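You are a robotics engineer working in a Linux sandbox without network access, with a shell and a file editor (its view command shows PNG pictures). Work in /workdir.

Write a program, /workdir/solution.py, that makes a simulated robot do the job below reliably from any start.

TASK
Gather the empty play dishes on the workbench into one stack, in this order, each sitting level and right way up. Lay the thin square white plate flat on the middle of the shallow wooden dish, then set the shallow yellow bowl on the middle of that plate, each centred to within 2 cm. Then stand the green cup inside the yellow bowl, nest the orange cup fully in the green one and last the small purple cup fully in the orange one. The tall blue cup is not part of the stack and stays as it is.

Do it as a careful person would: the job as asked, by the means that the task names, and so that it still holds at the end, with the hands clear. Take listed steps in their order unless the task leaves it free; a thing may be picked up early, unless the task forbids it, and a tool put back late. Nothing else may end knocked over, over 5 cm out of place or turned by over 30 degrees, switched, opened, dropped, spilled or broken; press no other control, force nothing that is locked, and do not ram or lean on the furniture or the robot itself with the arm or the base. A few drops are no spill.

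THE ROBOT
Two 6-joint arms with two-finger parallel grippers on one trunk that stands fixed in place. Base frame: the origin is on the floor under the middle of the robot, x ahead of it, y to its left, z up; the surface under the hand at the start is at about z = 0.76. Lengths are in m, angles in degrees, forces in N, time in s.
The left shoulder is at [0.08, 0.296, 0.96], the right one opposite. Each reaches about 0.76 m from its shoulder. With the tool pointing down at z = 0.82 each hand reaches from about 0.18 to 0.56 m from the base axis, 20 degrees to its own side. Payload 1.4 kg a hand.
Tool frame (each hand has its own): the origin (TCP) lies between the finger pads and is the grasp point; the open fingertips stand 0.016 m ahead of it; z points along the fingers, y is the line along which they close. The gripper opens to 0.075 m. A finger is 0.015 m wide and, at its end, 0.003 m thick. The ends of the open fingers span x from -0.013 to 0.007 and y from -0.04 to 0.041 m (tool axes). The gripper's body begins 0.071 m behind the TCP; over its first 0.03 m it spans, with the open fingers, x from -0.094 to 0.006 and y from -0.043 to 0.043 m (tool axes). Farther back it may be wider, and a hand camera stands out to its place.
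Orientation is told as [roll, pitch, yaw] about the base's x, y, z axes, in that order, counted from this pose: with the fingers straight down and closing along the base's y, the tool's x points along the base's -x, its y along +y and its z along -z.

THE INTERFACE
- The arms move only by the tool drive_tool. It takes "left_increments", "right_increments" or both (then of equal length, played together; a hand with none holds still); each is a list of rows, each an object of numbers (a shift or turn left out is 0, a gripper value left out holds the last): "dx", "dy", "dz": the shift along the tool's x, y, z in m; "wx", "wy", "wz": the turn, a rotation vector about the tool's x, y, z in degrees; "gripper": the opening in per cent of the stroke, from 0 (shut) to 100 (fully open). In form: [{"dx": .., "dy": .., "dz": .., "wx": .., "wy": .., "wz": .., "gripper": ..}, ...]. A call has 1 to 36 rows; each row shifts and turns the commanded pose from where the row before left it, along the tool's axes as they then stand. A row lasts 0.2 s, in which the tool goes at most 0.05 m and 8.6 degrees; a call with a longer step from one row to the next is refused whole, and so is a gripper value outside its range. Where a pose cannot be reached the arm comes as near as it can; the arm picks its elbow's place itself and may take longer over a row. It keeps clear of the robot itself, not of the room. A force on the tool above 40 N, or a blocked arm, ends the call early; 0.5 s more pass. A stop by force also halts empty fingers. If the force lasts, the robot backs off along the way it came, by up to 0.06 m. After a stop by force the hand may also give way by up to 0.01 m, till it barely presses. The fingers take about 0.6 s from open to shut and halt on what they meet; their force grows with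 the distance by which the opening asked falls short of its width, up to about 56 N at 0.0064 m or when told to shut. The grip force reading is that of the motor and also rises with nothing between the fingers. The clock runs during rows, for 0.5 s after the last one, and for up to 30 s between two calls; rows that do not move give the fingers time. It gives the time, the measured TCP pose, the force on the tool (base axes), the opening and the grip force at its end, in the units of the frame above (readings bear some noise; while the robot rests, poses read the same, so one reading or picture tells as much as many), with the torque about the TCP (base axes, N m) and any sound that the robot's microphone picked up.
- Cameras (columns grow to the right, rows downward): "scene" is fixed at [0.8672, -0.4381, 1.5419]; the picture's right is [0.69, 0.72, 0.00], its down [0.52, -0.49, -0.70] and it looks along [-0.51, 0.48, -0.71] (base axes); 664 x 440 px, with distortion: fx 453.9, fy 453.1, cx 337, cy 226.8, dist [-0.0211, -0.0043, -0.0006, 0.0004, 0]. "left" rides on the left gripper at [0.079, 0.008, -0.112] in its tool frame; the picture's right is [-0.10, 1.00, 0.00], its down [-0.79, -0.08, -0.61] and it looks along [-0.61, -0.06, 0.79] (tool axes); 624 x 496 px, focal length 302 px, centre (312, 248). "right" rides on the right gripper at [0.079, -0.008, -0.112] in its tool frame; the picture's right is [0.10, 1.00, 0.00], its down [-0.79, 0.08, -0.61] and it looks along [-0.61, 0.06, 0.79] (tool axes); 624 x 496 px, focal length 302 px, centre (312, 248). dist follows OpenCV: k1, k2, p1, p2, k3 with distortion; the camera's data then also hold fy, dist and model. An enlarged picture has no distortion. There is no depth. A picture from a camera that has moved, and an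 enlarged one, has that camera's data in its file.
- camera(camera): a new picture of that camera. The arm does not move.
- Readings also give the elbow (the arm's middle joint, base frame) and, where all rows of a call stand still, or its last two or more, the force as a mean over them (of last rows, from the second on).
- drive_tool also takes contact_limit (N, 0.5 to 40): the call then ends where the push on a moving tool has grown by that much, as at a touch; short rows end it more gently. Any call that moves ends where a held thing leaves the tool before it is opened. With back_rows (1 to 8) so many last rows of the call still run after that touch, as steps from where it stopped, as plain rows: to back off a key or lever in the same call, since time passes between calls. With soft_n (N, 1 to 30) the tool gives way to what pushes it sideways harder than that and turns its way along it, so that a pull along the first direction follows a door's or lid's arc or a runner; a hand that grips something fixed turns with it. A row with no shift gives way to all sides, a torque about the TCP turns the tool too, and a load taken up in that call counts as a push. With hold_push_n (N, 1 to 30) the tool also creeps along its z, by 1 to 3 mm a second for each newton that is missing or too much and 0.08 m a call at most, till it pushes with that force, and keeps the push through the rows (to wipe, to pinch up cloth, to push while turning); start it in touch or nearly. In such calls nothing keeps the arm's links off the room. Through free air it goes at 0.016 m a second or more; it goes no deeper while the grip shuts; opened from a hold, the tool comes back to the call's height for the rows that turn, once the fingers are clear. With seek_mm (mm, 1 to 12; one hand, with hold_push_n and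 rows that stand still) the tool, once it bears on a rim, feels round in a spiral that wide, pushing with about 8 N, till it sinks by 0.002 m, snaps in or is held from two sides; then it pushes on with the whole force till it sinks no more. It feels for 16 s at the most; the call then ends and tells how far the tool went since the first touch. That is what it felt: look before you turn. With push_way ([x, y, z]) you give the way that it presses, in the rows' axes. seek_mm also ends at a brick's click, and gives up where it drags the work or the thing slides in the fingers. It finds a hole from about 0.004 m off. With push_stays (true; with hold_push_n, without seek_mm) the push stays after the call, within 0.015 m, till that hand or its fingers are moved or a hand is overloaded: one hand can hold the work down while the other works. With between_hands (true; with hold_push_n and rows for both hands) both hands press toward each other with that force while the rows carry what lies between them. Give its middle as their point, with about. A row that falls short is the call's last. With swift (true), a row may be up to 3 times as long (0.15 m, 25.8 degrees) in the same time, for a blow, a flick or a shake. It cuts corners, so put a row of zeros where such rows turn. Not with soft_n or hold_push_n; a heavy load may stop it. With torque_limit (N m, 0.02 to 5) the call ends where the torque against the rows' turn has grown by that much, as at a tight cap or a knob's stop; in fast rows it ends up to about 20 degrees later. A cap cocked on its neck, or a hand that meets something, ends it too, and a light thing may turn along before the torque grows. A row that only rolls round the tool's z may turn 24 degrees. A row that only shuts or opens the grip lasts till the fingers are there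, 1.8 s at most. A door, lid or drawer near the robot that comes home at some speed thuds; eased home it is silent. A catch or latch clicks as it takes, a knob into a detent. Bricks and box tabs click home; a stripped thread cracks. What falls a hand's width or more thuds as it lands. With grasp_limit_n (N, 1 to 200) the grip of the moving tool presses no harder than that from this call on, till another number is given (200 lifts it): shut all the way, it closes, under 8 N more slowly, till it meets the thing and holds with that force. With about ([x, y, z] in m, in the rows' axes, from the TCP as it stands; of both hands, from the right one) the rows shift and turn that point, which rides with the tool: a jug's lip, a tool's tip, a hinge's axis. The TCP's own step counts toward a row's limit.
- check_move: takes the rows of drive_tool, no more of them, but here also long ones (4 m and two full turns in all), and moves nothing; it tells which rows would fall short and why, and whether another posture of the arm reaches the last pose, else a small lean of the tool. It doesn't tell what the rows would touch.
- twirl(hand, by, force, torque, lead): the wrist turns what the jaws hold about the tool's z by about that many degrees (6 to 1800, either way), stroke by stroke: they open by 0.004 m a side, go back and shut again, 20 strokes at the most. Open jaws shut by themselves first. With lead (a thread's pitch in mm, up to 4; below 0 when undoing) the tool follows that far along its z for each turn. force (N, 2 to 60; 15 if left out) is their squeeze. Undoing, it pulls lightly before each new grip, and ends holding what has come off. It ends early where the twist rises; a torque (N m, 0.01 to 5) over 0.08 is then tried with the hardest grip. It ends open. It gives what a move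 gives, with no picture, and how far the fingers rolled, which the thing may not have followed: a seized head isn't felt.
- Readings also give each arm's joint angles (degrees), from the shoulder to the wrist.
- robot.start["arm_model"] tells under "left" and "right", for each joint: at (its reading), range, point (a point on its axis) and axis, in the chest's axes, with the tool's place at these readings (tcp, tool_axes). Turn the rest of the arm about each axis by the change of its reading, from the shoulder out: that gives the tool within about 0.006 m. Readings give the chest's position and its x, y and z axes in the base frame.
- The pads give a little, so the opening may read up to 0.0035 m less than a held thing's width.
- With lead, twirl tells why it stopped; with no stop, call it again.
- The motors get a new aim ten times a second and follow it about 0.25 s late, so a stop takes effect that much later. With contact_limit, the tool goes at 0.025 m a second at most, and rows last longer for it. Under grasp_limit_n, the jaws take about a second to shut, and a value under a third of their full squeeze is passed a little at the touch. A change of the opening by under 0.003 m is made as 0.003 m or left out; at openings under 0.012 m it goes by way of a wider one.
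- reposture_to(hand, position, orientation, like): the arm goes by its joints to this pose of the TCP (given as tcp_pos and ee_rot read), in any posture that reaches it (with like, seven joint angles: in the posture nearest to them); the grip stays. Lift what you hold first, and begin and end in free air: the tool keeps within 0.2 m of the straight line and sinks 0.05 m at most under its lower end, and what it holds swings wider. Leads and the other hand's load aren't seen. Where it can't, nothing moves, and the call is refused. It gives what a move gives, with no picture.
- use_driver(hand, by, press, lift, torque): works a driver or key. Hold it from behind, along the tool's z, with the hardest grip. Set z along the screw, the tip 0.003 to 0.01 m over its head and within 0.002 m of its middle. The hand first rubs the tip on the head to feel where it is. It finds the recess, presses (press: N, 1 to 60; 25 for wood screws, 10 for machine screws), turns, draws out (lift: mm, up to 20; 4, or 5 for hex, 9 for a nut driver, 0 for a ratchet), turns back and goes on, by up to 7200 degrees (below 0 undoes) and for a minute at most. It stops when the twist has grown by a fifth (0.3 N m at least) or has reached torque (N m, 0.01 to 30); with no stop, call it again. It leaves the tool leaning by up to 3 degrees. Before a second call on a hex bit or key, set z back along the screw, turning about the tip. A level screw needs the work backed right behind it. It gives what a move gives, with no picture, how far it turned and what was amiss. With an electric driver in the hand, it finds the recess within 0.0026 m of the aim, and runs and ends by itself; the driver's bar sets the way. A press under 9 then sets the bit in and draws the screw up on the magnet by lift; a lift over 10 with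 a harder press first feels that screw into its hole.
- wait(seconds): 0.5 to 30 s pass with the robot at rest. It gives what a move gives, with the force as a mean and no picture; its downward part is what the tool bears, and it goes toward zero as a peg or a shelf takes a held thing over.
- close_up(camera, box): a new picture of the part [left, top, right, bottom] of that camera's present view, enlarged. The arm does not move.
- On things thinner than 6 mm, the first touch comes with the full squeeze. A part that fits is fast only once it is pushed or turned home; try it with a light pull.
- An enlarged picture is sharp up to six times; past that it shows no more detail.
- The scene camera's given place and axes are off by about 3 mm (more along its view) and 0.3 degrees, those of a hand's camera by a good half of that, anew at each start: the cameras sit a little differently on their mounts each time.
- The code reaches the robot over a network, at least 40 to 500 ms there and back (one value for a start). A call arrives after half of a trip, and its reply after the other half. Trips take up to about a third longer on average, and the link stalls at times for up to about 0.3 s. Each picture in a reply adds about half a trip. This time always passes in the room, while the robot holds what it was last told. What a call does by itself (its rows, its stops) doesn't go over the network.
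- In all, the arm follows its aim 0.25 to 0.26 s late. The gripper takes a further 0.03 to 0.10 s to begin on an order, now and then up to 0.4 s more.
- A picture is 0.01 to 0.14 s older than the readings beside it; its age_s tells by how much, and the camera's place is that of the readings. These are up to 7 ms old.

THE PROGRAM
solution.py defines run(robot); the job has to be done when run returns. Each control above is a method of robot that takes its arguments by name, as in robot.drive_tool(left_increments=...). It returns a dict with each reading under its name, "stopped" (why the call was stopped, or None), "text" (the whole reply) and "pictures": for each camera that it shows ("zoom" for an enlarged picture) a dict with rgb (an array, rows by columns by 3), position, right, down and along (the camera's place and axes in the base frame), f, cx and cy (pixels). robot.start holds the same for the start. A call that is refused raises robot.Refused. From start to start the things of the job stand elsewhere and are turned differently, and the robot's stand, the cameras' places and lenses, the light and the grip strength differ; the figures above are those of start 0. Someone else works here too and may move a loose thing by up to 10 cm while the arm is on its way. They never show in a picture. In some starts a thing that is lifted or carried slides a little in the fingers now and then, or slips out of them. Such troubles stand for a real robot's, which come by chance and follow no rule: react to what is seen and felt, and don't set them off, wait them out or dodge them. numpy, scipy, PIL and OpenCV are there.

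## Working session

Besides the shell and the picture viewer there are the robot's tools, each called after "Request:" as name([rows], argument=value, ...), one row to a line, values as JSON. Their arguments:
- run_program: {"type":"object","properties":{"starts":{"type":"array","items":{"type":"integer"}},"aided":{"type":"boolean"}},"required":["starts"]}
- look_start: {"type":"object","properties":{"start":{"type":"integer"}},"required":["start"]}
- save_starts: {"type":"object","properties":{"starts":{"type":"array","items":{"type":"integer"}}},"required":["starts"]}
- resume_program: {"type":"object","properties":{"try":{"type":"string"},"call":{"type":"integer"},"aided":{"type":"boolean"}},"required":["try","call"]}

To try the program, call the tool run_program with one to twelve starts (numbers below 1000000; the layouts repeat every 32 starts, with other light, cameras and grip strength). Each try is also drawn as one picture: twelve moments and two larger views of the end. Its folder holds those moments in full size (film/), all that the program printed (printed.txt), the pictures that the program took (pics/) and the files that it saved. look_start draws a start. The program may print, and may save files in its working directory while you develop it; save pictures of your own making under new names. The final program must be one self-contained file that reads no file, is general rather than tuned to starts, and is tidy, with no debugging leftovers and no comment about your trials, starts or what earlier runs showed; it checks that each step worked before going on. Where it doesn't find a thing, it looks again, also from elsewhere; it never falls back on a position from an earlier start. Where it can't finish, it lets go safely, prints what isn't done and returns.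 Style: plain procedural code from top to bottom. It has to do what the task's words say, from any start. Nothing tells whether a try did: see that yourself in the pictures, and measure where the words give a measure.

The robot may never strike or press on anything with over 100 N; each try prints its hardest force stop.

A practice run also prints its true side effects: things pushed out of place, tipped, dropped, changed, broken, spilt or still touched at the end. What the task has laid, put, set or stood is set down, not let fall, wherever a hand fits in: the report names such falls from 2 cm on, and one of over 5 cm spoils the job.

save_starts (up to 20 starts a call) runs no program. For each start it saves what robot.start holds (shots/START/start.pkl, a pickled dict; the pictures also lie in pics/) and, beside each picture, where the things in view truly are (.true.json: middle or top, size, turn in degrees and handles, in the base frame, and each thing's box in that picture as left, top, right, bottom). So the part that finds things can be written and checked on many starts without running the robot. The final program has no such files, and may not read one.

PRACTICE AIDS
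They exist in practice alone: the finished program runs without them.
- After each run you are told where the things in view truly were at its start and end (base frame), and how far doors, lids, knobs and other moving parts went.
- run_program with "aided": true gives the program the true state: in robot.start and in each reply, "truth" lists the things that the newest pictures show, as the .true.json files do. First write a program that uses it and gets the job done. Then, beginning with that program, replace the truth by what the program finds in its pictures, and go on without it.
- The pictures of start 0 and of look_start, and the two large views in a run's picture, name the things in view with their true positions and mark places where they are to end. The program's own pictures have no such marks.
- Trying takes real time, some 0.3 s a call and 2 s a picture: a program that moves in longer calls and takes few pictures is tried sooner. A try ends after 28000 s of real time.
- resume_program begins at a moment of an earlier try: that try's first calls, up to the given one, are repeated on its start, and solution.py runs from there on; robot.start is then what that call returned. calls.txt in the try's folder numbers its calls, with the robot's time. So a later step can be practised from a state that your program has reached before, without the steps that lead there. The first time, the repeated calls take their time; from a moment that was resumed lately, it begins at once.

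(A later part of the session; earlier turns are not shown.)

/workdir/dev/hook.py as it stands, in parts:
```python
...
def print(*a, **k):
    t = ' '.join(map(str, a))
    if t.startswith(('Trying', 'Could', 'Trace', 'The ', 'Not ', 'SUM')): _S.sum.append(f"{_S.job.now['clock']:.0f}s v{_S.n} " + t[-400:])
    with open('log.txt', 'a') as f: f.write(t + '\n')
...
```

```bash
cd /workdir; ls runs/032_start31* | head -20; cat runs/032_start31*/printed.txt | tail -20; awk '$1+0>=360 && $1+0<=422' runs/032_start31*/log.txt | grep -o '^ *[0-9.]* [a-z_:]* \|open [0-9.]* gf [-0-9.]*' | paste - - | head -40
```

```text
calls.txt
film
film.png
fits.pkl
log.txt
pics
printed.txt
solution.py
v001.jpg
v002.jpg
v003.jpg
v004.jpg
v005.jpg
v006.jpg
v007.jpg
v008.jpg
v009.jpg
v010.jpg
v011.jpg
v012.jpg
398s v69 Trying again: the purple is not in the fingers.
418s v72 Trying again: the purple is not in the fingers.
463s v77 Trying again: the purple is not where it was.
495s v80 Trying again: the purple is not where it was.
527s v83 Trying again: the purple is not where it was.
558s v86 Trying again: the purple is not where it was.
590s v89 Trying again: the purple is not where it was.
608s v89 Not done: the purple is not in the stack.
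 361.8 take_vessel:reach 	open 16.1 gf 0.1
 363.1 spread_fingers:grip 	open 26.2 gf 0.1
 365.3 spread_fingers:grip 	open 30.1 gf 0.1
 366.8 spread_fingers:grip 	open 32.9 gf 0.1
 368.3 spread_fingers:grip 	open 35.3 gf 0.0
 370.6 spread_fingers:grip 	open 33.9 gf 0.1
 372.6 take_vessel:drive 	open 35.0 gf 0.0
 377.5 stack_vessel:travel 	open 35.3 gf 0.2
 382.6 stack_vessel:travel 	open 35.3 gf 0.2
 385.4 stack_vessel:reach 	open 35.3 gf 0.1
 386.7 stack_vessel:reach 	open 35.3 gf 0.1
 389.2 stack_vessel:reach 	open 35.3 gf 0.0
 390.6 stack_vessel:reach 	open 35.3 gf 0.1
 392.0 stack_vessel:reach 	open 35.3 gf 0.1
 394.5 stack_vessel:drive 	open 35.3 gf 0.0
 398.0 stack_vessel:reach 	open 35.3 gf 0.0
 400.6 back_off:grip 	open 35.3 gf 0.1
 403.5 back_off:drive 	open 35.3 gf 0.1
 410.0 back_off:travel 	open 37.4 gf 0.0
 418.0 stack_vessel:travel 	open 37.4 gf 0.1
 421.4 back_off:grip 	open 37.4 gf 0.1
```

```bash
cd /workdir; for d in runs/032_*; do echo == $d; grep -h 'spread_fingers\|take_vessel:drive\|let_go' $d/log.txt | grep -o '^ *[0-9.]* [a-z_:]* [lr]\|open [0-9.]* gf [-0-9.]*' | paste - - | awk '{printf "%s %s/%s; ", substr($2,1,2) substr($2,length($2)-1), $5, $7} /let_go/{n++; if(n%2==0) print ""}' ; done
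```

```text
== runs/032_start18
tave 3.7/51.2; stgo 29.8/0.1; stgo 29.8/0.1; 
spip 47.7/0.0; spip 51.8/0.2; spip 54.9/0.0; spip 56.1/0.0; spip 56.1/0.2; tave 56.1/0.0; stgo 35.3/0.0; stgo 35.3/0.0; 
spip 37.2/0.0; spip 41.2/0.1; spip 44.3/0.1; spip 48.0/0.1; spip 48.0/0.1; spip 48.0/0.1; tave 48.0/0.0; stgo 26.4/0.1; stgo 26.4/0.0; 
spip 26.4/0.1; spip 30.4/0.0; spip 33.5/0.0; spip 36.3/0.1; spip 36.3/0.0; spip 36.3/0.1; tave 36.3/0.0; stgo 15.8/0.1; stgo 15.8/0.0; 
== runs/032_start21
tave 3.6/52.4; stgo 29.6/0.2; stgo 29.6/0.0; 
spip 47.6/0.2; spip 51.6/0.1; spip 54.4/0.1; spip 56.0/0.1; spip 55.6/0.1; tave 55.6/0.1; stgo 34.6/0.1; stgo 34.6/0.0; 
spip 37.6/0.0; spip 40.6/0.1; spip 44.6/0.1; spip 45.2/0.0; spip 45.2/0.1; tave 45.2/0.0; stgo 25.8/0.0; stgo 25.8/0.0; 
spip 26.8/0.0; spip 29.8/0.1; spip 33.2/0.0; spip 35.2/0.1; spip 35.6/0.1; tave 37.6/0.1; stgo 16.0/0.0; stgo 16.0/0.1; 
== runs/032_start22
tave 4.0/50.0; stgo 30.0/0.1; stgo 30.0/0.1; 
spip 48.0/0.1; spip 51.0/0.2; spip 55.0/0.1; spip 55.8/0.1; spip 56.0/0.1; tave 56.0/0.1; stgo 35.0/0.1; stgo 35.0/0.0; 
spip 37.0/0.1; spip 41.0/0.0; spip 44.0/0.0; spip 45.7/0.0; spip 46.0/0.1; tave 46.0/0.0; stgo 26.5/0.0; stgo 26.5/0.1; 
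spip 26.5/0.1; spip 30.5/0.0; spip 33.3/0.1; spip 35.7/0.1; spip 37.5/0.1; spip 36.7/0.0; tave 36.7/0.1; == runs/032_start26
tave 3.5/52.2; stgo 29.7/0.1; stgo 29.7/0.1; 
spip 46.2/0.2; spip 48.4/0.0; spip 46.9/0.0; spip 46.9/0.0; spip 47.3/0.0; tave 47.3/0.1; stgo 34.3/0.0; stgo 34.3/0.1; 
spip 37.4/0.0; spip 38.7/0.0; spip 40.7/0.1; spip 36.7/0.1; spip 38.9/0.1; spip 37.8/0.1; spip 39.6/0.0; spip 39.6/0.1; spip 39.8/0.1; tave 39.8/0.1; stgo 26.2/0.1; stgo 26.2/0.0; 
spip 27.1/0.1; spip 30.1/0.1; spip 33.4/0.0; spip 33.4/0.1; spip 33.7/0.1; tave 33.7/0.1; stgo 16.3/0.0; stgo 16.3/0.0; 
== runs/032_start28
tave 4.2/57.1; stgo 30.0/0.1; stgo 30.0/0.0; 
spip 47.9/0.0; spip 51.0/0.1; spip 54.9/0.1; spip 55.7/0.0; spip 55.7/0.0; tave 55.7/0.0; stgo 34.7/0.1; stgo 34.7/0.0; 
spip 37.8/0.0; spip 40.6/0.0; spip 44.8/0.0; spip 46.2/0.0; spip 46.8/0.1; tave 46.8/0.1; stgo 25.5/0.0; stgo 25.5/0.2; 
spip 26.6/0.0; spip 29.7/0.0; spip 33.6/0.0; spip 36.1/0.1; spip 36.1/0.1; spip 36.4/0.0; tave 36.4/0.0; stgo 15.4/0.1; stgo 15.4/0.0; 
== runs/032_start31
tave 3.8/58.2; stgo 29.7/0.1; stgo 29.7/0.2; 
spip 47.9/0.0; spip 50.8/0.1; spip 54.6/0.1; spip 57.4/0.0; spip 58.1/0.1; spip 58.4/0.1; tave 59.2/0.1; stgo 35.3/0.1; stgo 35.3/0.0; 
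spip 37.4/0.1; spip 41.3/0.2; spip 44.1/0.0; spip 46.2/0.2; spip 45.8/0.1; tave 45.8/0.2; stgo 26.2/0.0; stgo 26.2/0.0; 
spip 26.2/0.1; spip 30.1/0.1; spip 32.9/0.1; spip 35.3/0.0; spip 33.9/0.1; tave 35.0/0.0; 
```

```bash
cd /workdir; ls runs/032_start31*/film; grep -n ' 39[0-9]\.\| 40[0-9]\.\| 41[0-9]\.' runs/032_start31*/calls.txt | cut -c1-150 | head -20; ls runs/032_start31*/ | grep -v '^v[0-9]'; cd dev; python3 show.py 032_start31 64 67 68 69 70 72
```

```text
00_0s.png
01_40s.png
02_69s.png
03_107s.png
04_148s.png
05_187s.png
06_260s.png
07_306s.png
08_410s.png
09_541s.png
10_575s.png
11_608s.png
190:190 390.6 s drive_tool
191:191 392.0 s drive_tool
192:192 394.5 s drive_tool
193:193 395.0 s camera
194:194 398.0 s drive_tool
195:195 398.6 s camera
196:196 400.6 s drive_tool
197:197 403.5 s drive_tool
198:198 410.0 s drive_tool
199:199 410.5 s camera
200:200 411.3 s close_up
201:201 418.0 s drive_tool
202:202 418.6 s camera
calls.txt
film
film.png
fits.pkl
log.txt
pics
printed.txt
solution.py
```

View /tmp/a.png

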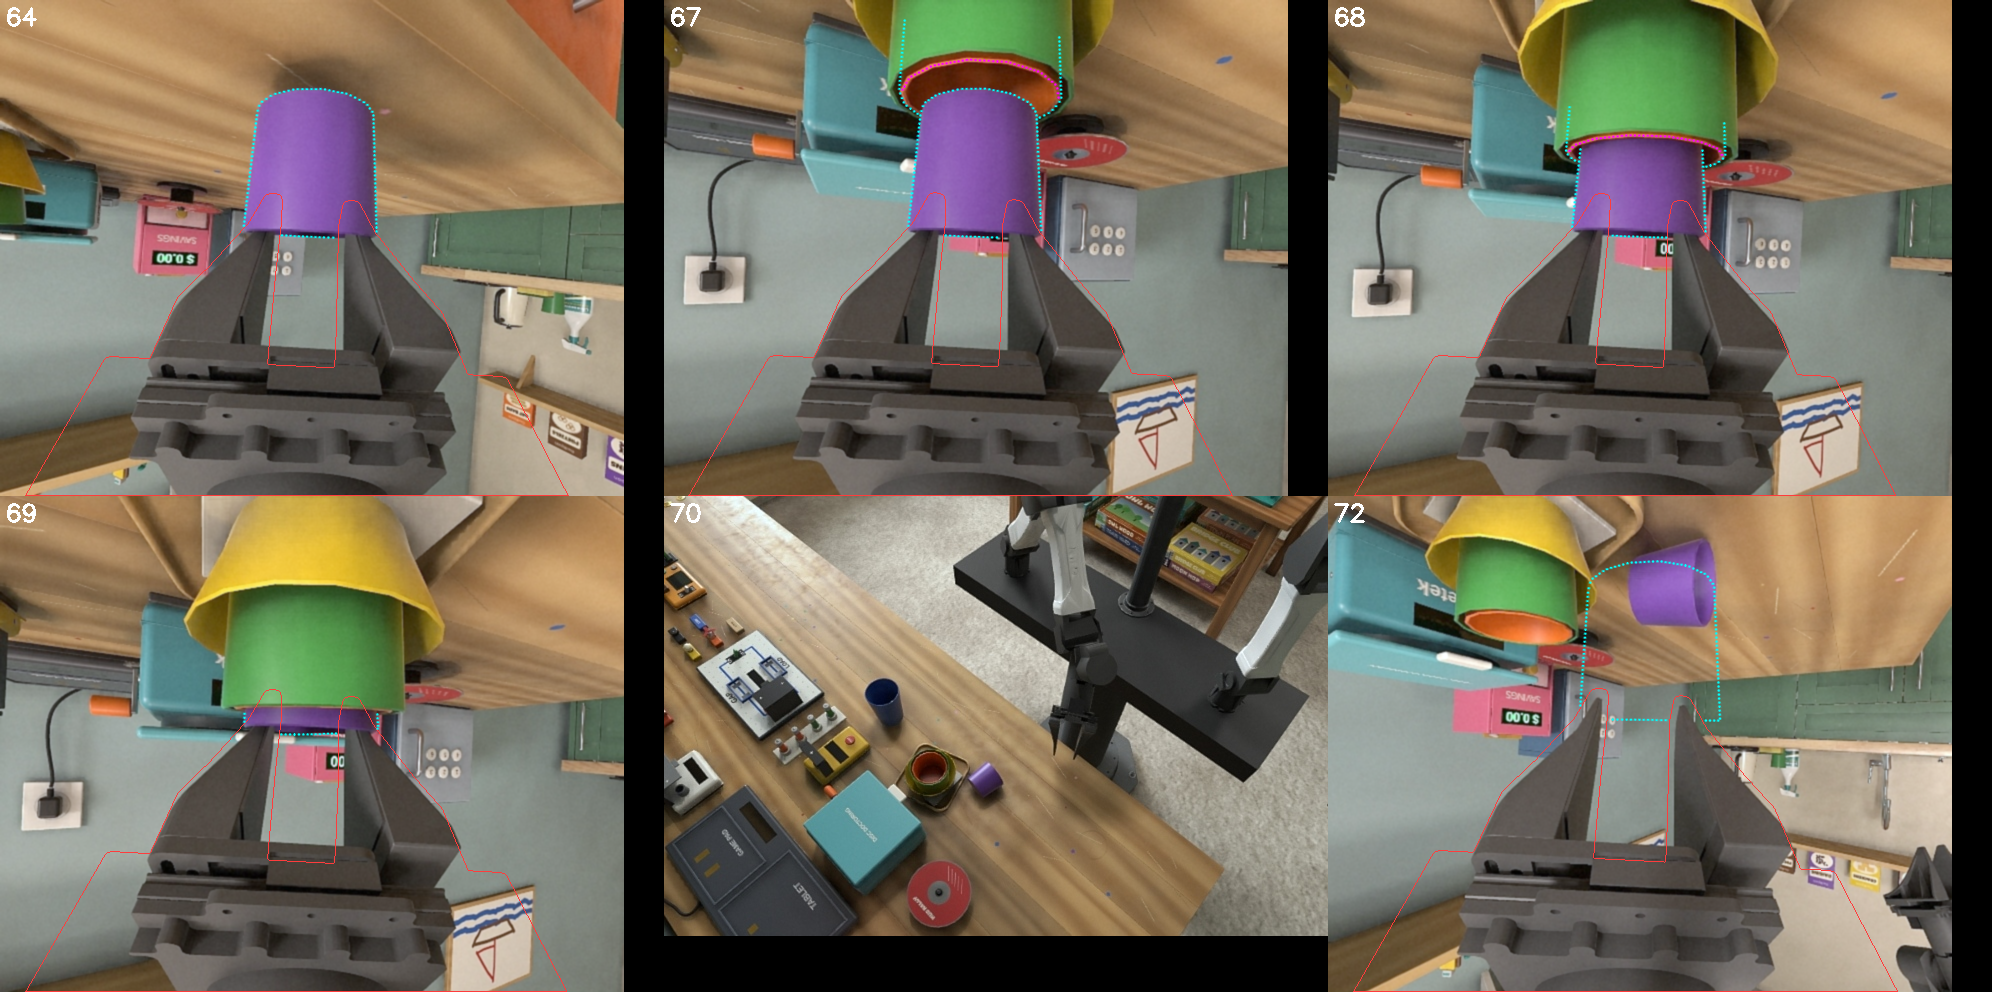

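```bash
cd /workdir; cp dev/x1.py /tmp/x1_old.py; cat > solution.py <<'E'
import numpy as np, cv2
def run(robot):
    def rep(tag, r):
        t = [x for x in r.get('truth', []) if 'small nest' in x['name']]
        print(tag, r['clock'], r['right_opening'], np.round(r['right_tcp_pos'], 4), r['stopped'], [(x['centre'], x['tilt']) for x in t])
    rep('cam', robot.camera(camera='right'))
    robot.wait(seconds=10)
    rep('wait', robot.camera(camera='right'))
    for k, s in enumerate((0.01, 0.018, 0.025)):
        r = robot.drive_tool(right_increments=[{'dy': s}] * 5 + [{'dx': 0.0}]); rep('go', r)
        rep('cam', robot.camera(camera='right'))
        r = robot.drive_tool(right_increments=[{'dy': -s}] * 5 + [{'dx': 0.0}]); rep('back', r)
        rep('cam', robot.camera(camera='right'))
E
ls -d runs/032_start31*
```

```text
runs/032_start31
```

Request:
resume_program(try="032_start31", call=197, aided=true)

```text
start 31: the program crashed; ended at 404 s after 1 calls; force stops 0; side effects: none; picture: runs/033_start31/film.png
truly, at the start (base frame, m): art tile middle [0.55, -0.25, 0.862], turned 90.0 degrees; coin dish middle [0.589, -0.062, 0.766], turned 108.0 degrees; bubble trough middle [0.603, 0.281, 0.781], turned 11.0 degrees; big nesting cup middle [0.559, 0.152, 0.79], turned -166.0 degrees; bubble cup top [0.603, 0.281, 0.764], turned 11.0 degrees; middle nesting cup middle [0.423, 0.014, 0.788], turned -132.0 degrees; nest cup top [0.559, 0.152, 0.764], turned -166.0 degrees; small nesting cup middle [0.374, 0.127, 0.786], turned -149.0 degrees; nest cup top [0.423, 0.014, 0.764], turned -132.0 degrees; plastic cup middle [0.55, -0.25, 0.81], turned 90.0 degrees; rechargeable cell middle [0.647, -0.345, 0.791], turned -90.0 degrees
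truly, at the end (base frame, m): art tile middle [0.592, -0.057, 0.766], turned 94.0 degrees; coin dish middle [0.589, -0.062, 0.766], turned 108.0 degrees; bubble trough middle [0.594, -0.054, 0.789], turned -18.0 degrees; big nesting cup middle [0.595, -0.053, 0.807], turned -148.0 degrees; bubble cup top [0.594, -0.054, 0.772], turned -18.0 degrees; middle nesting cup middle [0.596, -0.053, 0.809], turned -125.0 degrees; nest cup top [0.594, -0.054, 0.781], turned -148.0 degrees; small nesting cup middle [0.597, -0.052, 0.873], turned -159.0 degrees; nest cup top [0.595, -0.054, 0.785], turned -125.0 degrees; disc polisher lid middle [0.761, -0.05, 0.849], turned to -0.0 degrees (shut 0.0, open 100.0); disc polisher middle [0.765, -0.05, 0.801], turned -90.0 degrees; disc polisher crank middle [0.765, -0.151, 0.822], turned to 0.0 degrees (shut 0.0, open 360.0); plastic cup middle [0.55, -0.25, 0.81], turned 90.0 degrees; cell tester test button middle [0.66, -0.25, 0.789], slid to -0.0 (shut 0.0, open 0.003); cell tester contact flap middle [0.74, -0.25, 0.84], turned to -0.0 degrees (shut 0.0, open 115.0); cell tester middle [0.7, -0.25, 0.798], turned -90.0 degrees
truly, parts that move: disc polisher lid turns from 0 (shut) to 100 (open) degrees: -0 at the start, -0 to -0 on the way, -0 at the end; disc polisher crank turns from 0 (shut) to 360 (open) degrees: 0 at the start, 0 to 0 on the way, 0 at the end; toy safe door turns from 0 (shut) to 110 (open) degrees: 0 at the start, 0 to 0 on the way, 0 at the end; cell tester test button slides from 0 (shut) to 3 (open) mm: -0 at the start, -0 to -0 on the way, -0 at the end; cell tester contact flap turns from 0 (shut) to 115 (open) degrees: -0 at the start, -0 to -0 on the way, -0 at the end; orange bench drawer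 slides from 0 (shut) to 400 (open) mm: 0 at the start, 0 to 0 on the way, 0 at the end; coin bank drawer slides from 0 (shut) to 85 (open) mm: 0 at the start, 0 to 0 on the way, 0 at the end; yellow bench drawer slides from 0 (shut) to 400 (open) mm: 0 at the start, 0 to 0 on the way, 0 at the end
Traceback (most recent call last):
  File "solution.py", line 6, in run
    rep('cam', robot.camera(camera='right'))
    ~~~^^^^^^^^^^^^^^^^^^^^^^^^^^^^^^^^^^^^^
  File "solution.py", line 5, in rep
    print(tag, r['clock'], r['right_opening'], np.round(r['right_tcp_pos'], 4), r['stopped'], [(x['centre'], x['tilt']) for x in t])
               ~^^^^^^^^^
KeyError: 'clock'
```

```bash
cd /workdir; cat > solution.py <<'E'
import numpy as np, cv2
def run(robot):
    def rep(tag, r):
        t = [x for x in r.get('truth', []) if 'small nest' in x['name']]
        print(tag, r.get('clock'), r.get('right_opening'), r.get('right_tcp_pos'), r.get('stopped'), [(x['centre'], x['tilt']) for x in t])
    rep('cam', robot.camera(camera='right'))
    rep('wait', robot.wait(seconds=10))
    rep('cam', robot.camera(camera='right'))
    for k, s in enumerate((0.01, 0.018, 0.025)):
        r = robot.drive_tool(right_increments=[{'dy': s}] * 5 + [{'dx': 0.0}]); rep('go', r)
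        r = robot.drive_tool(right_increments=[{'dy': -s}] * 5 + [{'dx': 0.0}]); rep('back', r)
        rep('cam', robot.camera(camera='right'))
E
```

```text
(no output)
```

Request:
resume_program(try="032_start31", call=197, aided=true)

```text
start 31: the program ran to its end; ended at 431 s after 12 calls; force stops 0; side effects: none; picture: runs/034_start31/film.png
truly, at the start (base frame, m): art tile middle [0.55, -0.25, 0.862], turned 90.0 degrees; coin dish middle [0.589, -0.062, 0.766], turned 108.0 degrees; bubble trough middle [0.603, 0.281, 0.781], turned 11.0 degrees; big nesting cup middle [0.559, 0.152, 0.79], turned -166.0 degrees; bubble cup top [0.603, 0.281, 0.764], turned 11.0 degrees; middle nesting cup middle [0.423, 0.014, 0.788], turned -132.0 degrees; nest cup top [0.559, 0.152, 0.764], turned -166.0 degrees; small nesting cup middle [0.374, 0.127, 0.786], turned -149.0 degrees; nest cup top [0.423, 0.014, 0.764], turned -132.0 degrees; plastic cup middle [0.55, -0.25, 0.81], turned 90.0 degrees; rechargeable cell middle [0.647, -0.345, 0.791], turned -90.0 degrees
truly, at the end (base frame, m): art tile middle [0.592, -0.057, 0.766], turned 94.0 degrees; coin dish middle [0.589, -0.062, 0.766], turned 108.0 degrees; bubble trough middle [0.594, -0.053, 0.788], turned -18.0 degrees; big nesting cup middle [0.596, -0.052, 0.806], turned -148.0 degrees; bubble cup top [0.594, -0.053, 0.772], turned -18.0 degrees; middle nesting cup middle [0.598, -0.051, 0.808], turned -125.0 degrees; nest cup top [0.594, -0.054, 0.78], turned -148.0 degrees; small nesting cup middle [0.597, -0.05, 0.81], turned -151.0 degrees; nest cup top [0.595, -0.053, 0.784], turned -125.0 degrees; disc polisher lid middle [0.761, -0.05, 0.849], turned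 to -0.0 degrees (shut 0.0, open 100.0); disc polisher middle [0.765, -0.05, 0.801], turned -90.0 degrees; disc polisher crank middle [0.765, -0.151, 0.822], turned to 0.0 degrees (shut 0.0, open 360.0); plastic cup middle [0.55, -0.25, 0.81], turned 90.0 degrees; cell tester test button middle [0.66, -0.25, 0.789], slid to -0.0 (shut 0.0, open 0.003); cell tester contact flap middle [0.74, -0.25, 0.84], turned to -0.0 degrees (shut 0.0, open 115.0); game disc middle [0.745, 0.13, 0.791], turned -90.0 degrees
truly, parts that move: disc polisher lid turns from 0 (shut) to 100 (open) degrees: -0 at the start, -0 to -0 on the way, -0 at the end; disc polisher crank turns from 0 (shut) to 360 (open) degrees: 0 at the start, 0 to 0 on the way, 0 at the end; cell tester test button slides from 0 (shut) to 3 (open) mm: -0 at the start, -0 to -0 on the way, -0 at the end; cell tester contact flap turns from 0 (shut) to 115 (open) degrees: -0 at the start, -0 to -0 on the way, -0 at the end
cam None None None None [([0.597, -0.052, 0.873], 1)]
wait 415.0 0.0374 [0.5968, -0.0503, 0.9048] None [([0.597, -0.05, 0.81], 7)]
cam None None None None [([0.597, -0.05, 0.81], 7)]
go 417.8 0.0374 [0.5805, -0.0035, 0.9196] None [([0.597, -0.05, 0.81], 7)]
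back 420.0 0.0374 [0.5982, -0.0472, 0.9103] None [([0.597, -0.05, 0.81], 7)]
cam None None None None [([0.597, -0.05, 0.81], 7)]
go 422.9 0.0374 [0.5642, 0.0342, 0.9293] None [([0.597, -0.05, 0.81], 7)]
back 425.1 0.0374 [0.5972, -0.0477, 0.9083] None [([0.597, -0.05, 0.81], 7)]
cam None None None None [([0.597, -0.05, 0.81], 7)]
go 428.0 0.0374 [0.5513, 0.067, 0.9294] None [([0.597, -0.05, 0.81], 7)]
back 430.1 0.0374 [0.5974, -0.0473, 0.9104] None [([0.597, -0.05, 0.81], 7)]
cam None None None None [([0.597, -0.05, 0.81], 7)]
```

```bash
cd /workdir; cat > solution.py <<'E'
import numpy as np, cv2
def run(robot):
    for k in range(14):
        r = robot.wait(seconds=0.5); c = robot.camera(camera='right')
        t = [x for x in c.get('truth', []) if 'small nest' in x['name']]
        print(r['clock'], r['right_opening'], [(x['centre'][2], x['tilt']) for x in t], end='; ')
E
```

```text
(no output)
```

Request:
resume_program(try="032_start31", call=197, aided=true)

```text
start 31: the program ran to its end; ended at 435 s after 28 calls; force stops 0; side effects: none; picture: runs/035_start31/film.png
truly, at the start (base frame, m): art tile middle [0.55, -0.25, 0.862], turned 90.0 degrees; coin dish middle [0.589, -0.062, 0.766], turned 108.0 degrees; bubble trough middle [0.603, 0.281, 0.781], turned 11.0 degrees; big nesting cup middle [0.559, 0.152, 0.79], turned -166.0 degrees; bubble cup top [0.603, 0.281, 0.764], turned 11.0 degrees; middle nesting cup middle [0.423, 0.014, 0.788], turned -132.0 degrees; nest cup top [0.559, 0.152, 0.764], turned -166.0 degrees; small nesting cup middle [0.374, 0.127, 0.786], turned -149.0 degrees; nest cup top [0.423, 0.014, 0.764], turned -132.0 degrees; plastic cup middle [0.55, -0.25, 0.81], turned 90.0 degrees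; rechargeable cell middle [0.647, -0.345, 0.791], turned -90.0 degrees
truly, at the end (base frame, m): art tile middle [0.592, -0.057, 0.766], turned 94.0 degrees; coin dish middle [0.589, -0.062, 0.766], turned 108.0 degrees; bubble trough middle [0.594, -0.053, 0.788], turned -18.0 degrees; big nesting cup middle [0.596, -0.052, 0.806], turned -148.0 degrees; bubble cup top [0.594, -0.053, 0.772], turned -18.0 degrees; middle nesting cup middle [0.598, -0.051, 0.808], turned -125.0 degrees; nest cup top [0.594, -0.054, 0.78], turned -148.0 degrees; small nesting cup middle [0.597, -0.05, 0.81], turned -151.0 degrees; nest cup top [0.595, -0.053, 0.784], turned -125.0 degrees; disc polisher lid middle [0.761, -0.05, 0.849], turned to -0.0 degrees (shut 0.0, open 100.0); disc polisher middle [0.765, -0.05, 0.801], turned -90.0 degrees; disc polisher crank middle [0.765, -0.151, 0.822], turned to 0.0 degrees (shut 0.0, open 360.0); plastic cup middle [0.55, -0.25, 0.81], turned 90.0 degrees; cell tester test button middle [0.66, -0.25, 0.789], slid to -0.0 (shut 0.0, open 0.003); cell tester contact flap middle [0.74, -0.25, 0.84], turned to -0.0 degrees (shut 0.0, open 115.0); game disc middle [0.745, 0.13, 0.791], turned -90.0 degrees
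truly, parts that move: disc polisher lid turns from 0 (shut) to 100 (open) degrees: -0 at the start, -0 to -0 on the way, -0 at the end; disc polisher crank turns from 0 (shut) to 360 (open) degrees: 0 at the start, 0 to 0 on the way, 0 at the end; cell tester test button slides from 0 (shut) to 3 (open) mm: -0 at the start, -0 to -0 on the way, -0 at the end; cell tester contact flap turns from 0 (shut) to 115 (open) degrees: -0 at the start, -0 to -0 on the way, -0 at the end
404.9 0.0353 [(0.813, 7)]; 407.3 0.0374 [(0.81, 7)]; 409.4 0.0374 [(0.81, 7)]; 411.6 0.0374 [(0.81, 7)]; 413.8 0.0374 [(0.81, 7)]; 415.9 0.0374 [(0.81, 7)]; 418.1 0.0374 [(0.81, 7)]; 420.4 0.0374 [(0.81, 7)]; 422.6 0.0374 [(0.81, 7)]; 424.7 0.0374 [(0.81, 7)]; 427.1 0.0374 [(0.81, 7)]; 429.3 0.0374 [(0.81, 7)]; 431.4 0.0374 [(0.81, 7)]; 433.6 0.0374 [(0.81, 7)];
```

```bash
cd /workdir; sed -n 178,190p runs/032_start31/calls.txt | tr '\n' ';'; cat > solution.py <<'E'
import numpy as np, cv2
def run(robot):
    for k in range(12):
        r = robot.wait(seconds=4); c = robot.camera(camera='right')
        t = [x for x in c.get('truth', []) if 'small nest' in x['name']]
        print(r['clock'], r['right_opening'], [(x['centre'][2], x['tilt']) for x in t], end='; ')
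E
```

```text
178 368.3 s drive_tool;179 370.6 s drive_tool;180 372.6 s drive_tool;181 373.0 s camera;182 377.5 s drive_tool;183 378.0 s camera;184 382.6 s drive_tool;185 383.1 s camera;186 385.4 s drive_tool;187 386.7 s drive_tool;188 387.2 s camera;189 389.2 s drive_tool;190 390.6 s drive_tool;
```

Request:
resume_program(try="032_start31", call=187, aided=true)

```text
start 31: the program ran to its end; ended at 455 s after 24 calls; force stops 0; side effects: none; picture: runs/036_start31/film.png
truly, at the start (base frame, m): art tile middle [0.55, -0.25, 0.862], turned 90.0 degrees; coin dish middle [0.589, -0.062, 0.766], turned 108.0 degrees; bubble trough middle [0.603, 0.281, 0.781], turned 11.0 degrees; big nesting cup middle [0.559, 0.152, 0.79], turned -166.0 degrees; bubble cup top [0.603, 0.281, 0.764], turned 11.0 degrees; middle nesting cup middle [0.423, 0.014, 0.788], turned -132.0 degrees; nest cup top [0.559, 0.152, 0.764], turned -166.0 degrees; small nesting cup middle [0.374, 0.127, 0.786], turned -149.0 degrees; nest cup top [0.423, 0.014, 0.764], turned -132.0 degrees; plastic cup middle [0.55, -0.25, 0.81], turned 90.0 degrees; rechargeable cell middle [0.647, -0.345, 0.791], turned -90.0 degrees
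truly, at the end (base frame, m): art tile middle [0.592, -0.057, 0.766], turned 94.0 degrees; coin dish middle [0.589, -0.062, 0.766], turned 108.0 degrees; bubble trough middle [0.595, -0.053, 0.789], turned -17.0 degrees; big nesting cup middle [0.596, -0.052, 0.806], turned -147.0 degrees; middle nesting cup middle [0.597, -0.051, 0.808], turned -124.0 degrees; small nesting cup middle [0.596, -0.051, 0.846], turned -155.0 degrees; disc polisher lid middle [0.761, -0.05, 0.849], turned to -0.0 degrees (shut 0.0, open 100.0); disc polisher middle [0.765, -0.05, 0.801], turned -90.0 degrees; disc polisher crank middle [0.765, -0.151, 0.822], turned to 0.0 degrees (shut 0.0, open 360.0); plastic cup middle [0.55, -0.25, 0.81], turned 90.0 degrees; cell tester test button middle [0.66, -0.25, 0.789], slid to -0.0 (shut 0.0, open 0.003); cell tester contact flap middle [0.74, -0.25, 0.84], turned to -0.0 degrees (shut 0.0, open 115.0); cell tester middle [0.7, -0.25, 0.798], turned -90.0 degrees; game disc middle [0.745, 0.13, 0.791], turned -90.0 degrees; disc stand middle [0.745, 0.13, 0.778], turned 90.0 degrees; rechargeable cell middle [0.647, -0.345, 0.791], turned -90.0 degrees
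truly, parts that move: disc polisher lid turns from 0 (shut) to 100 (open) degrees: -0 at the start, -0 to -0 on the way, -0 at the end; disc polisher crank turns from 0 (shut) to 360 (open) degrees: 0 at the start, 0 to 0 on the way, 0 at the end; toy safe door turns from 0 (shut) to 110 (open) degrees: 0 at the start, 0 to 0 on the way, 0 at the end; cell tester test button slides from 0 (shut) to 3 (open) mm: -0 at the start, -0 to -0 on the way, -0 at the end; cell tester contact flap turns from 0 (shut) to 115 (open) degrees: -0 at the start, -0 to -0 on the way, -0 at the end; orange bench drawer slides from 0 (shut) to 400 (open) mm: 0 at the start, 0 to 0 on the way, 0 at the end; coin bank drawer slides from 0 (shut) to 85 (open) mm: 0 at the start, 0 to 0 on the way, 0 at the end; yellow bench drawer slides from 0 (shut) to 400 (open) mm: 0 at the start, 0 to 0 on the way, 0 at the end
391.7 0.0353 [(0.87, 1)]; 397.4 0.0353 [(0.871, 1)]; 403.1 0.0353 [(0.871, 1)]; 408.6 0.0374 [(0.846, 25)]; 414.2 0.0374 [(0.846, 25)]; 419.9 0.0374 [(0.846, 25)]; 425.5 0.0374 [(0.846, 25)]; 431.0 0.0374 [(0.846, 25)]; 436.7 0.0374 [(0.846, 25)]; 442.4 0.0374 [(0.846, 25)]; 448.1 0.0374 [(0.846, 25)]; 453.8 0.0374 [(0.846, 25)];
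```

```bash
cd /workdir; cat > solution.py <<'E'
import numpy as np, cv2
from scipy.spatial.transform import Rotation
def run(robot):
    r = robot.wait(seconds=12)
    R = Rotation.from_euler('xyz', r['right_ee_rot'], degrees=True).as_matrix() @ np.diag([-1., 1, -1])
    r = robot.drive_tool(right_increments=[{'gripper': 31.3 / .75}, {'gripper': 40.0 / .75}, {'dx': 0.0}], grasp_limit_n=200); print(r['clock'], r['right_opening'])
    d = R.T @ [0, 0, 0.008]
    r = robot.drive_tool(right_increments=[dict(dx=d[0], dy=d[1], dz=d[2])] * 5 + [{'dx': 0.0}]); print(r['clock'], r['right_opening'])
    for k in range(22):
        r = robot.wait(seconds=3); c = robot.camera(camera='right')
        t = [x for x in c.get('truth', []) if 'small nest' in x['name']]
        print(r['clock'], r['right_opening'], [(x['centre'][2], x['tilt']) for x in t], end='; ')
E
```

```text
(no output)
```

Request:
resume_program(try="032_start31", call=178, aided=true)

```text
start 31: the program ran to its end; ended at 490 s after 47 calls; force stops 0; side effects: none; picture: runs/037_start31/film.png
truly, at the start (base frame, m): art tile middle [0.55, -0.25, 0.862], turned 90.0 degrees; coin dish middle [0.589, -0.062, 0.766], turned 108.0 degrees; bubble trough middle [0.603, 0.281, 0.781], turned 11.0 degrees; big nesting cup middle [0.559, 0.152, 0.79], turned -166.0 degrees; bubble cup top [0.603, 0.281, 0.764], turned 11.0 degrees; middle nesting cup middle [0.423, 0.014, 0.788], turned -132.0 degrees; nest cup top [0.559, 0.152, 0.764], turned -166.0 degrees; small nesting cup middle [0.374, 0.127, 0.786], turned -149.0 degrees; nest cup top [0.423, 0.014, 0.764], turned -132.0 degrees; plastic cup middle [0.55, -0.25, 0.81], turned 90.0 degrees; rechargeable cell middle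 [0.647, -0.345, 0.791], turned -90.0 degrees
truly, at the end (base frame, m): art tile middle [0.592, -0.057, 0.766], turned 94.0 degrees; coin dish middle [0.589, -0.062, 0.766], turned 108.0 degrees; bubble trough middle [0.594, -0.054, 0.789], turned -18.0 degrees; big nesting cup middle [0.595, -0.053, 0.807], turned -148.0 degrees; bubble cup top [0.594, -0.054, 0.772], turned -18.0 degrees; middle nesting cup middle [0.596, -0.052, 0.809], turned -125.0 degrees; nest cup top [0.594, -0.054, 0.781], turned -148.0 degrees; small nesting cup middle [0.383, 0.13, 0.786], turned -152.0 degrees; nest cup top [0.595, -0.053, 0.785], turned -125.0 degrees; orange bench drawer middle [0.549, 0.26, 0.584], slid to 0.0 (shut 0.0, open 0.4); game disc middle [0.745, 0.13, 0.791], turned -90.0 degrees; disc stand middle [0.745, 0.13, 0.778], turned 90.0 degrees; plastic cup middle [0.55, -0.25, 0.81], turned 90.0 degrees; disc polisher lid middle [0.761, -0.05, 0.849], turned to -0.0 degrees (shut 0.0, open 100.0); disc polisher middle [0.765, -0.05, 0.801], turned -90.0 degrees
truly, parts that move: disc polisher lid turns from 0 (shut) to 100 (open) degrees: -0 at the start, -0 to -0 on the way, -0 at the end; disc polisher crank turns from 0 (shut) to 360 (open) degrees: 0 at the start, 0 to 0 on the way, 0 at the end; toy safe door turns from 0 (shut) to 110 (open) degrees: 0 at the start, 0 to 0 on the way, 0 at the end; cell tester test button slides from 0 (shut) to 3 (open) mm: -0 at the start, -0 to -0 on the way, -0 at the end; cell tester contact flap turns from 0 (shut) to 115 (open) degrees: -0 at the start, -0 to -0 on the way, -0 at the end; orange bench drawer slides from 0 (shut) to 400 (open) mm: 0 at the start, 0 to 0 on the way, 0 at the end; coin bank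 drawer slides from 0 (shut) to 85 (open) mm: 0 at the start, 0 to 0 on the way, 0 at the end; yellow bench drawer slides from 0 (shut) to 400 (open) mm: 0 at the start, 0 to 0 on the way, 0 at the end
383.8 0.0374
386.0 0.0399
389.9 0.0399 [(0.786, 0)]; 394.6 0.0399 [(0.786, 0)]; 399.3 0.0399 [(0.786, 0)]; 404.1 0.0399 [(0.786, 0)]; 408.7 0.0399 [(0.786, 0)]; 413.4 0.0399 [(0.786, 0)]; 418.1 0.0399 [(0.786, 0)]; 422.9 0.0399 [(0.786, 0)]; 427.4 0.0399 [(0.786, 0)]; 432.0 0.0399 [(0.786, 0)]; 436.7 0.0399 [(0.786, 0)]; 441.4 0.0399 [(0.786, 0)]; 446.3 0.0399 [(0.786, 0)]; 450.9 0.0399 [(0.786, 0)]; 455.7 0.0399 [(0.786, 0)]; 460.4 0.0399 [(0.786, 0)]; 465.1 0.0399 [(0.786, 0)]; 469.8 0.0399 [(0.786, 0)]; 474.4 0.0399 [(0.786, 0)]; 479.3 0.0399 [(0.786, 0)]; 484.0 0.0399 [(0.786, 0)]; 488.6 0.0399 [(0.786, 0)];
```

```bash
cd /workdir/dev; cat t23.py; python3 t23.py 028; python3 t23.py 031; diff v1/p5_steps.py p5_steps.py | grep -v '^>' | head -120
```

```text
import sys,pickle,glob
exec(open('/workdir/dev/show.py').read().split("if __name__")[0])
np.set_printoptions(precision=1,suppress=True,linewidth=200)
for run in sorted(sum((glob.glob(f'/workdir/runs/{a}*') for a in sys.argv[1:]),[])):
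    log=pickle.load(open(run+'/fits.pkl','rb'))
    for kind in ('green','orange','purple'):
        H=[e for e in log if e['by']=='check_hold' and e['kind']==kind]
        if not H: continue
        e=H[-1]; n=e['n']
        G=[x for x in log if x['by']=='measure' and x['kind']=='green']
        best=lambda L:max(L,key=lambda x:x['result'][1])
        nb=[x['n'] for x in G if x['n']<n]; na=[x['n'] for x in G if x['n']>n]
        if not na: continue
        a=best([x for x in G if x['n']==min(na)]); 
        ax=e['axes']; y=unit(np.cross(UP,np.cross(ax[0],UP)))  # about the closing axis
        cup=e['result'][0]; tcp=e['pos']; 
        side=np.sign((e['pos']-cup[0])@y); u=side*y; w=unit((e['pos']-cup[0])*[1,1,0]-((e['pos']-cup[0])@u)*u)
        f=lambda R:np.degrees(np.array([R[:,2]@u,R[:,2]@w]))
        s=f"{run[-7:]} {kind:6s} held {f(cup[1])}"
        if nb and kind!='green':
            b=best([x for x in G if x['n']==max(nb)])
            s+=f" before {f(b['result'][0][1])} ({b['T']['green']['tilt']}) change {f(a['result'][0][1])-f(b['result'][0][1])}"
        print(s,f"after {f(a['result'][0][1])} ({a['T']['green']['tilt']}) pitch {np.degrees(np.arcsin(-ax[2][2])):.0f}")
start17 green  held [-0.  -0.2] after [-2.  -0.8] (1) pitch 19
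start17 orange held [ 1.  -1.8] before [ 0.6 -2.1] (1) change [-1.   2.8] after [-0.4  0.8] (2) pitch 20
start17 purple held [-1.9  1. ] before [-0.5  0.7] (2) change [-0.2  0. ] after [-0.7  0.8] (2) pitch 17
start20 green  held [-0.2 -0.1] after [2.3 2.1] (3) pitch 15
start20 orange held [0.3 2.9] before [0.4 3. ] (3) change [-0.2 -0.9] after [0.3 2.2] (2) pitch 14
start20 purple held [1.1 2.6] before [-1.  2.] (2) change [-0.5  0.2] after [-1.4  2.2] (2) pitch 5
start21 green  held [ 0.1 -0.2] after [1.2 3.3] (4) pitch 16
start21 orange held [1.  3.5] before [1.  3.4] (4) change [0.6 2.6] after [1.6 6. ] (7) pitch 20
start21 purple held [-0.   6.6] before [1.4 6. ] (7) change [-0.2  0. ] after [1.2 6. ] (7) pitch 17
start22 green  held [-0.1  0.2] after [1.9 2.2] (3) pitch 11
start22 orange held [1.4 2.5] before [1.5 2.5] (3) change [1.6 1.6] after [3.1 4.1] (5) pitch 6
start22 purple held [1.2 5. ] before [2.9 4.3] (5) change [1.5 0.9] after [4.4 5.2] (7) pitch 3
start23 green  held [0.1 0.2] after [-0.6 -0.3] (1) pitch 24
start23 orange held [-0.5 -0.1] before [-0.5 -0.4] (1) change [1.2 1.2] after [0.6 0.8] (1) pitch 17
start23 purple held [-0.3 -2.1] before [0.5 0.9] (1) change [0.1 0.2] after [0.6 1.1] (1) pitch 18
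start24 green  held [ 0.1 -0. ] after [0.2 0.9] (1) pitch 16
start24 orange held [-0.2  0.8] before [-0.5  0.8] (1) change [ 2.7 -0.5] after [2.2 0.3] (4) pitch 23
start24 purple held [-4.1  1.4] before [-1.9  1.2] (4) change [-0.4  0.6] after [-2.3  1.8] (5) pitch 14
start25 green  held [0.1 0. ] after [-2.7  1.3] (3) pitch 58
start25 orange held [-0.6 -3.2] before [-0.5 -3. ] (3) change [ 1.9 -0.1] after [ 1.4 -3.1] (4) pitch 20
start25 purple held [-0.4 -4.6] before [ 1.4 -3.1] (4) change [ 0.  -0.1] after [ 1.4 -3.2] (4) pitch 20
start26 green  held [0.1 0.3] after [-0.5  1.2] (2) pitch 46
start26 orange held [-0.3 -1.3] before [-0.1 -1.3] (2) change [ 6.1 -2.3] after [ 6.  -3.6] (5) pitch 51
start26 purple held [ 4.  -3.1] before [ 6.5 -2.7] (5) change [-0.9 -2.1] after [ 5.5 -4.8] (7) pitch 53
start14 green  held [0.1 0.3] after [-2.5  1.4] (3) pitch 60
start14 orange held [ 0.  -0.4] before [ 1.  -2.7] (3) change [ 0.6 -0.7] after [ 1.6 -3.4] (4) pitch 52
start14 purple held [-0.  -0.1] before [ 1.  -3.6] (4) change [ 0.1 -0.7] after [ 1.1 -4.3] (4) pitch 52
start18 green  held [ 0.3 -0.3] after [-0.7  2.6] (3) pitch 61
start18 orange held [ 0.1 -0.2] before [ 1.7 -2. ] (3) change [0.5 3.5] after [2.2 1.5] (3) pitch 24
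start18 purple held [0.4 0.4] before [2.2 1.4] (3) change [ 0.5 -0.4] after [2.8 1. ] (3) pitch 23
start19 green  held [ 0.4 -0.2] after [0.6 1.4] (1) pitch 17
start19 orange held [-0.   0.1] before [0.5 1.4] (1) change [ 1.4 -1.5] after [ 1.9 -0. ] (1) pitch 17
start19 purple held [ 0.1 -0. ] before [1.  1.6] (1) change [0.1 0.2] after [1.1 1.8] (1) pitch 17
start21 green  held [0.1 0. ] after [ 1.6 -0.3] (1) pitch 24
start21 orange held [-0.1 -0.2] before [ 1.6 -0.3] (1) change [0.8 3.8] after [2.4 3.5] (5) pitch 24
start21 purple held [-0.1 -0.2] before [2.2 3.7] (5) change [0.  0.1] after [2.2 3.7] (5) pitch 24
start22 green  held [-0.1  0.2] after [0.2 1.2] (2) pitch 9
start22 orange held [0.5 1. ] before [ 1.1 -0.6] (2) change [ 0.8 -5.5] after [ 1.8 -6.1] (7) pitch 10
start22 purple held [0.3 0.5] before [-4.4  4.6] (7) change [-0.1  0.3] after [-4.5  4.9] (7) pitch 8
start27 green  held [0.2 0.3] after [0.7 2.5] (2) pitch 7
start27 orange held [-0.5 -0. ] before [ 0.8 -2.5] (2) change [ 1.5 -1.2] after [ 2.3 -3.7] (4) pitch 52
start27 purple held [ 0.3 -0.1] before [2.4 3.6] (4) change [0.3 0.3] after [2.7 4. ] (4) pitch 51
start28 green  held [-0.1  0.1] after [-0.2  1.9] (5) pitch 62
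start28 orange held [0.1 0.1] before [-0.7 -1.8] (5) change [-1.8 -5.1] after [-2.5 -6.9] (7) pitch 51
start28 purple held [ 0.1 -0.1] before [-3.6 -6.3] (7) change [-0.1 -0. ] after [-3.7 -6.3] (7) pitch 62
start31 green  held [-0.   0.3] after [2.  2.3] (1) pitch 7
start31 orange held [-0.1  0.2] before [0.4 3. ] (1) change [-2.1 -5. ] after [-1.7 -2. ] (5) pitch 17
start31 purple held [ 0.1 -0.3] before [-1.4 -2.2] (5) change [-1.2 -1.2] after [-2.6 -3.4] (7) pitch 1
6c6,7
<     return job.now[hand + "_opening"] > 0.0007
---
180,184c181,184
< def pinch(kind, side, pitch):
<     """The tool's pose in a vessel's frame with one finger on each face of its wall."""
<     rim, _, height = ROUND[kind]
<     flare = np.radians(20 if kind == "bowl" else 4)
<     depth = 0.012 if kind in NESTED else 0.018
---
190c190
<     p = np.array([rim - 0.002, 0, height]) + 0.003 * along - (depth - ahead) * wall
---
193a194,213
204c224
< def take_effort(job, hand, poses, ignore):
---
206c226
<     return sum(effort(job, hand, stage, PINCH_OPENING, ignore) for stage in stages) / 2
---
212c232
<     return sum(effort(job, hand, stage, PINCH_OPENING, ignore) for stage in stages) * 0.75
---
239,241c259,260
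<         for side in (1, -1):
<             for pitch in np.radians([-12, 0, 10, 20, 28, 36, 44, 52]):
<                 grasp = pinch(kind, side, pitch)
---
243c262
<                 taking = take_effort(job, hand, poses, ignore)
---
255c274
<     travel(job, hand, looking_pose(pose), PINCH_OPENING)
---
263c282,285
<     grip(job, hand, 0.02, 0.012, 0.0, 0.0)
---
323,324d344
<         tips = placed(over(job, seat, facing, 0), np.array([[0.007, 0, TIP], [-0.005, 0, TIP]]))
<         lowest = top_of(support) - SEATS[kind] + 0.003 - ((tips - seat[0]) @ seat[1][:, 2]).min()
326c346
<         drive(job, hand, [over(job, seat, facing, lowest + 0.012)], 0.005)
---
328c348,352
<         drive(job, hand, [over(job, seat, facing, lowest)], 0.003)
---
330c354
<         reach(job, hand, over(job, seat, facing, 0.009), within=0.002)
---
332,338c356
<         reach(job, hand, over(job, seat, facing, 0.006), 0.004)
<         if kind == "green":
<             # Pressed into the bowl's sloping wall the cup would wedge askew, so it stops just short of it.
<             sight(job, hand, support, wide=False)
<             reach(job, hand, over(job, seat, facing, 0.0025), 0.002, within=0.0012)
<         else:
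<             drive(job, hand, [over(job, seat, facing, -0.001)], 0.002)
---
344,345c362,363
<     hand = job.held.hand
<     job.things[job.held.kind] = place
---
347c365
<     grip(job, hand, PINCH_OPENING)
---
374c392
<             costs = effort(job, hand, poses, PINCH_OPENING)
---
```

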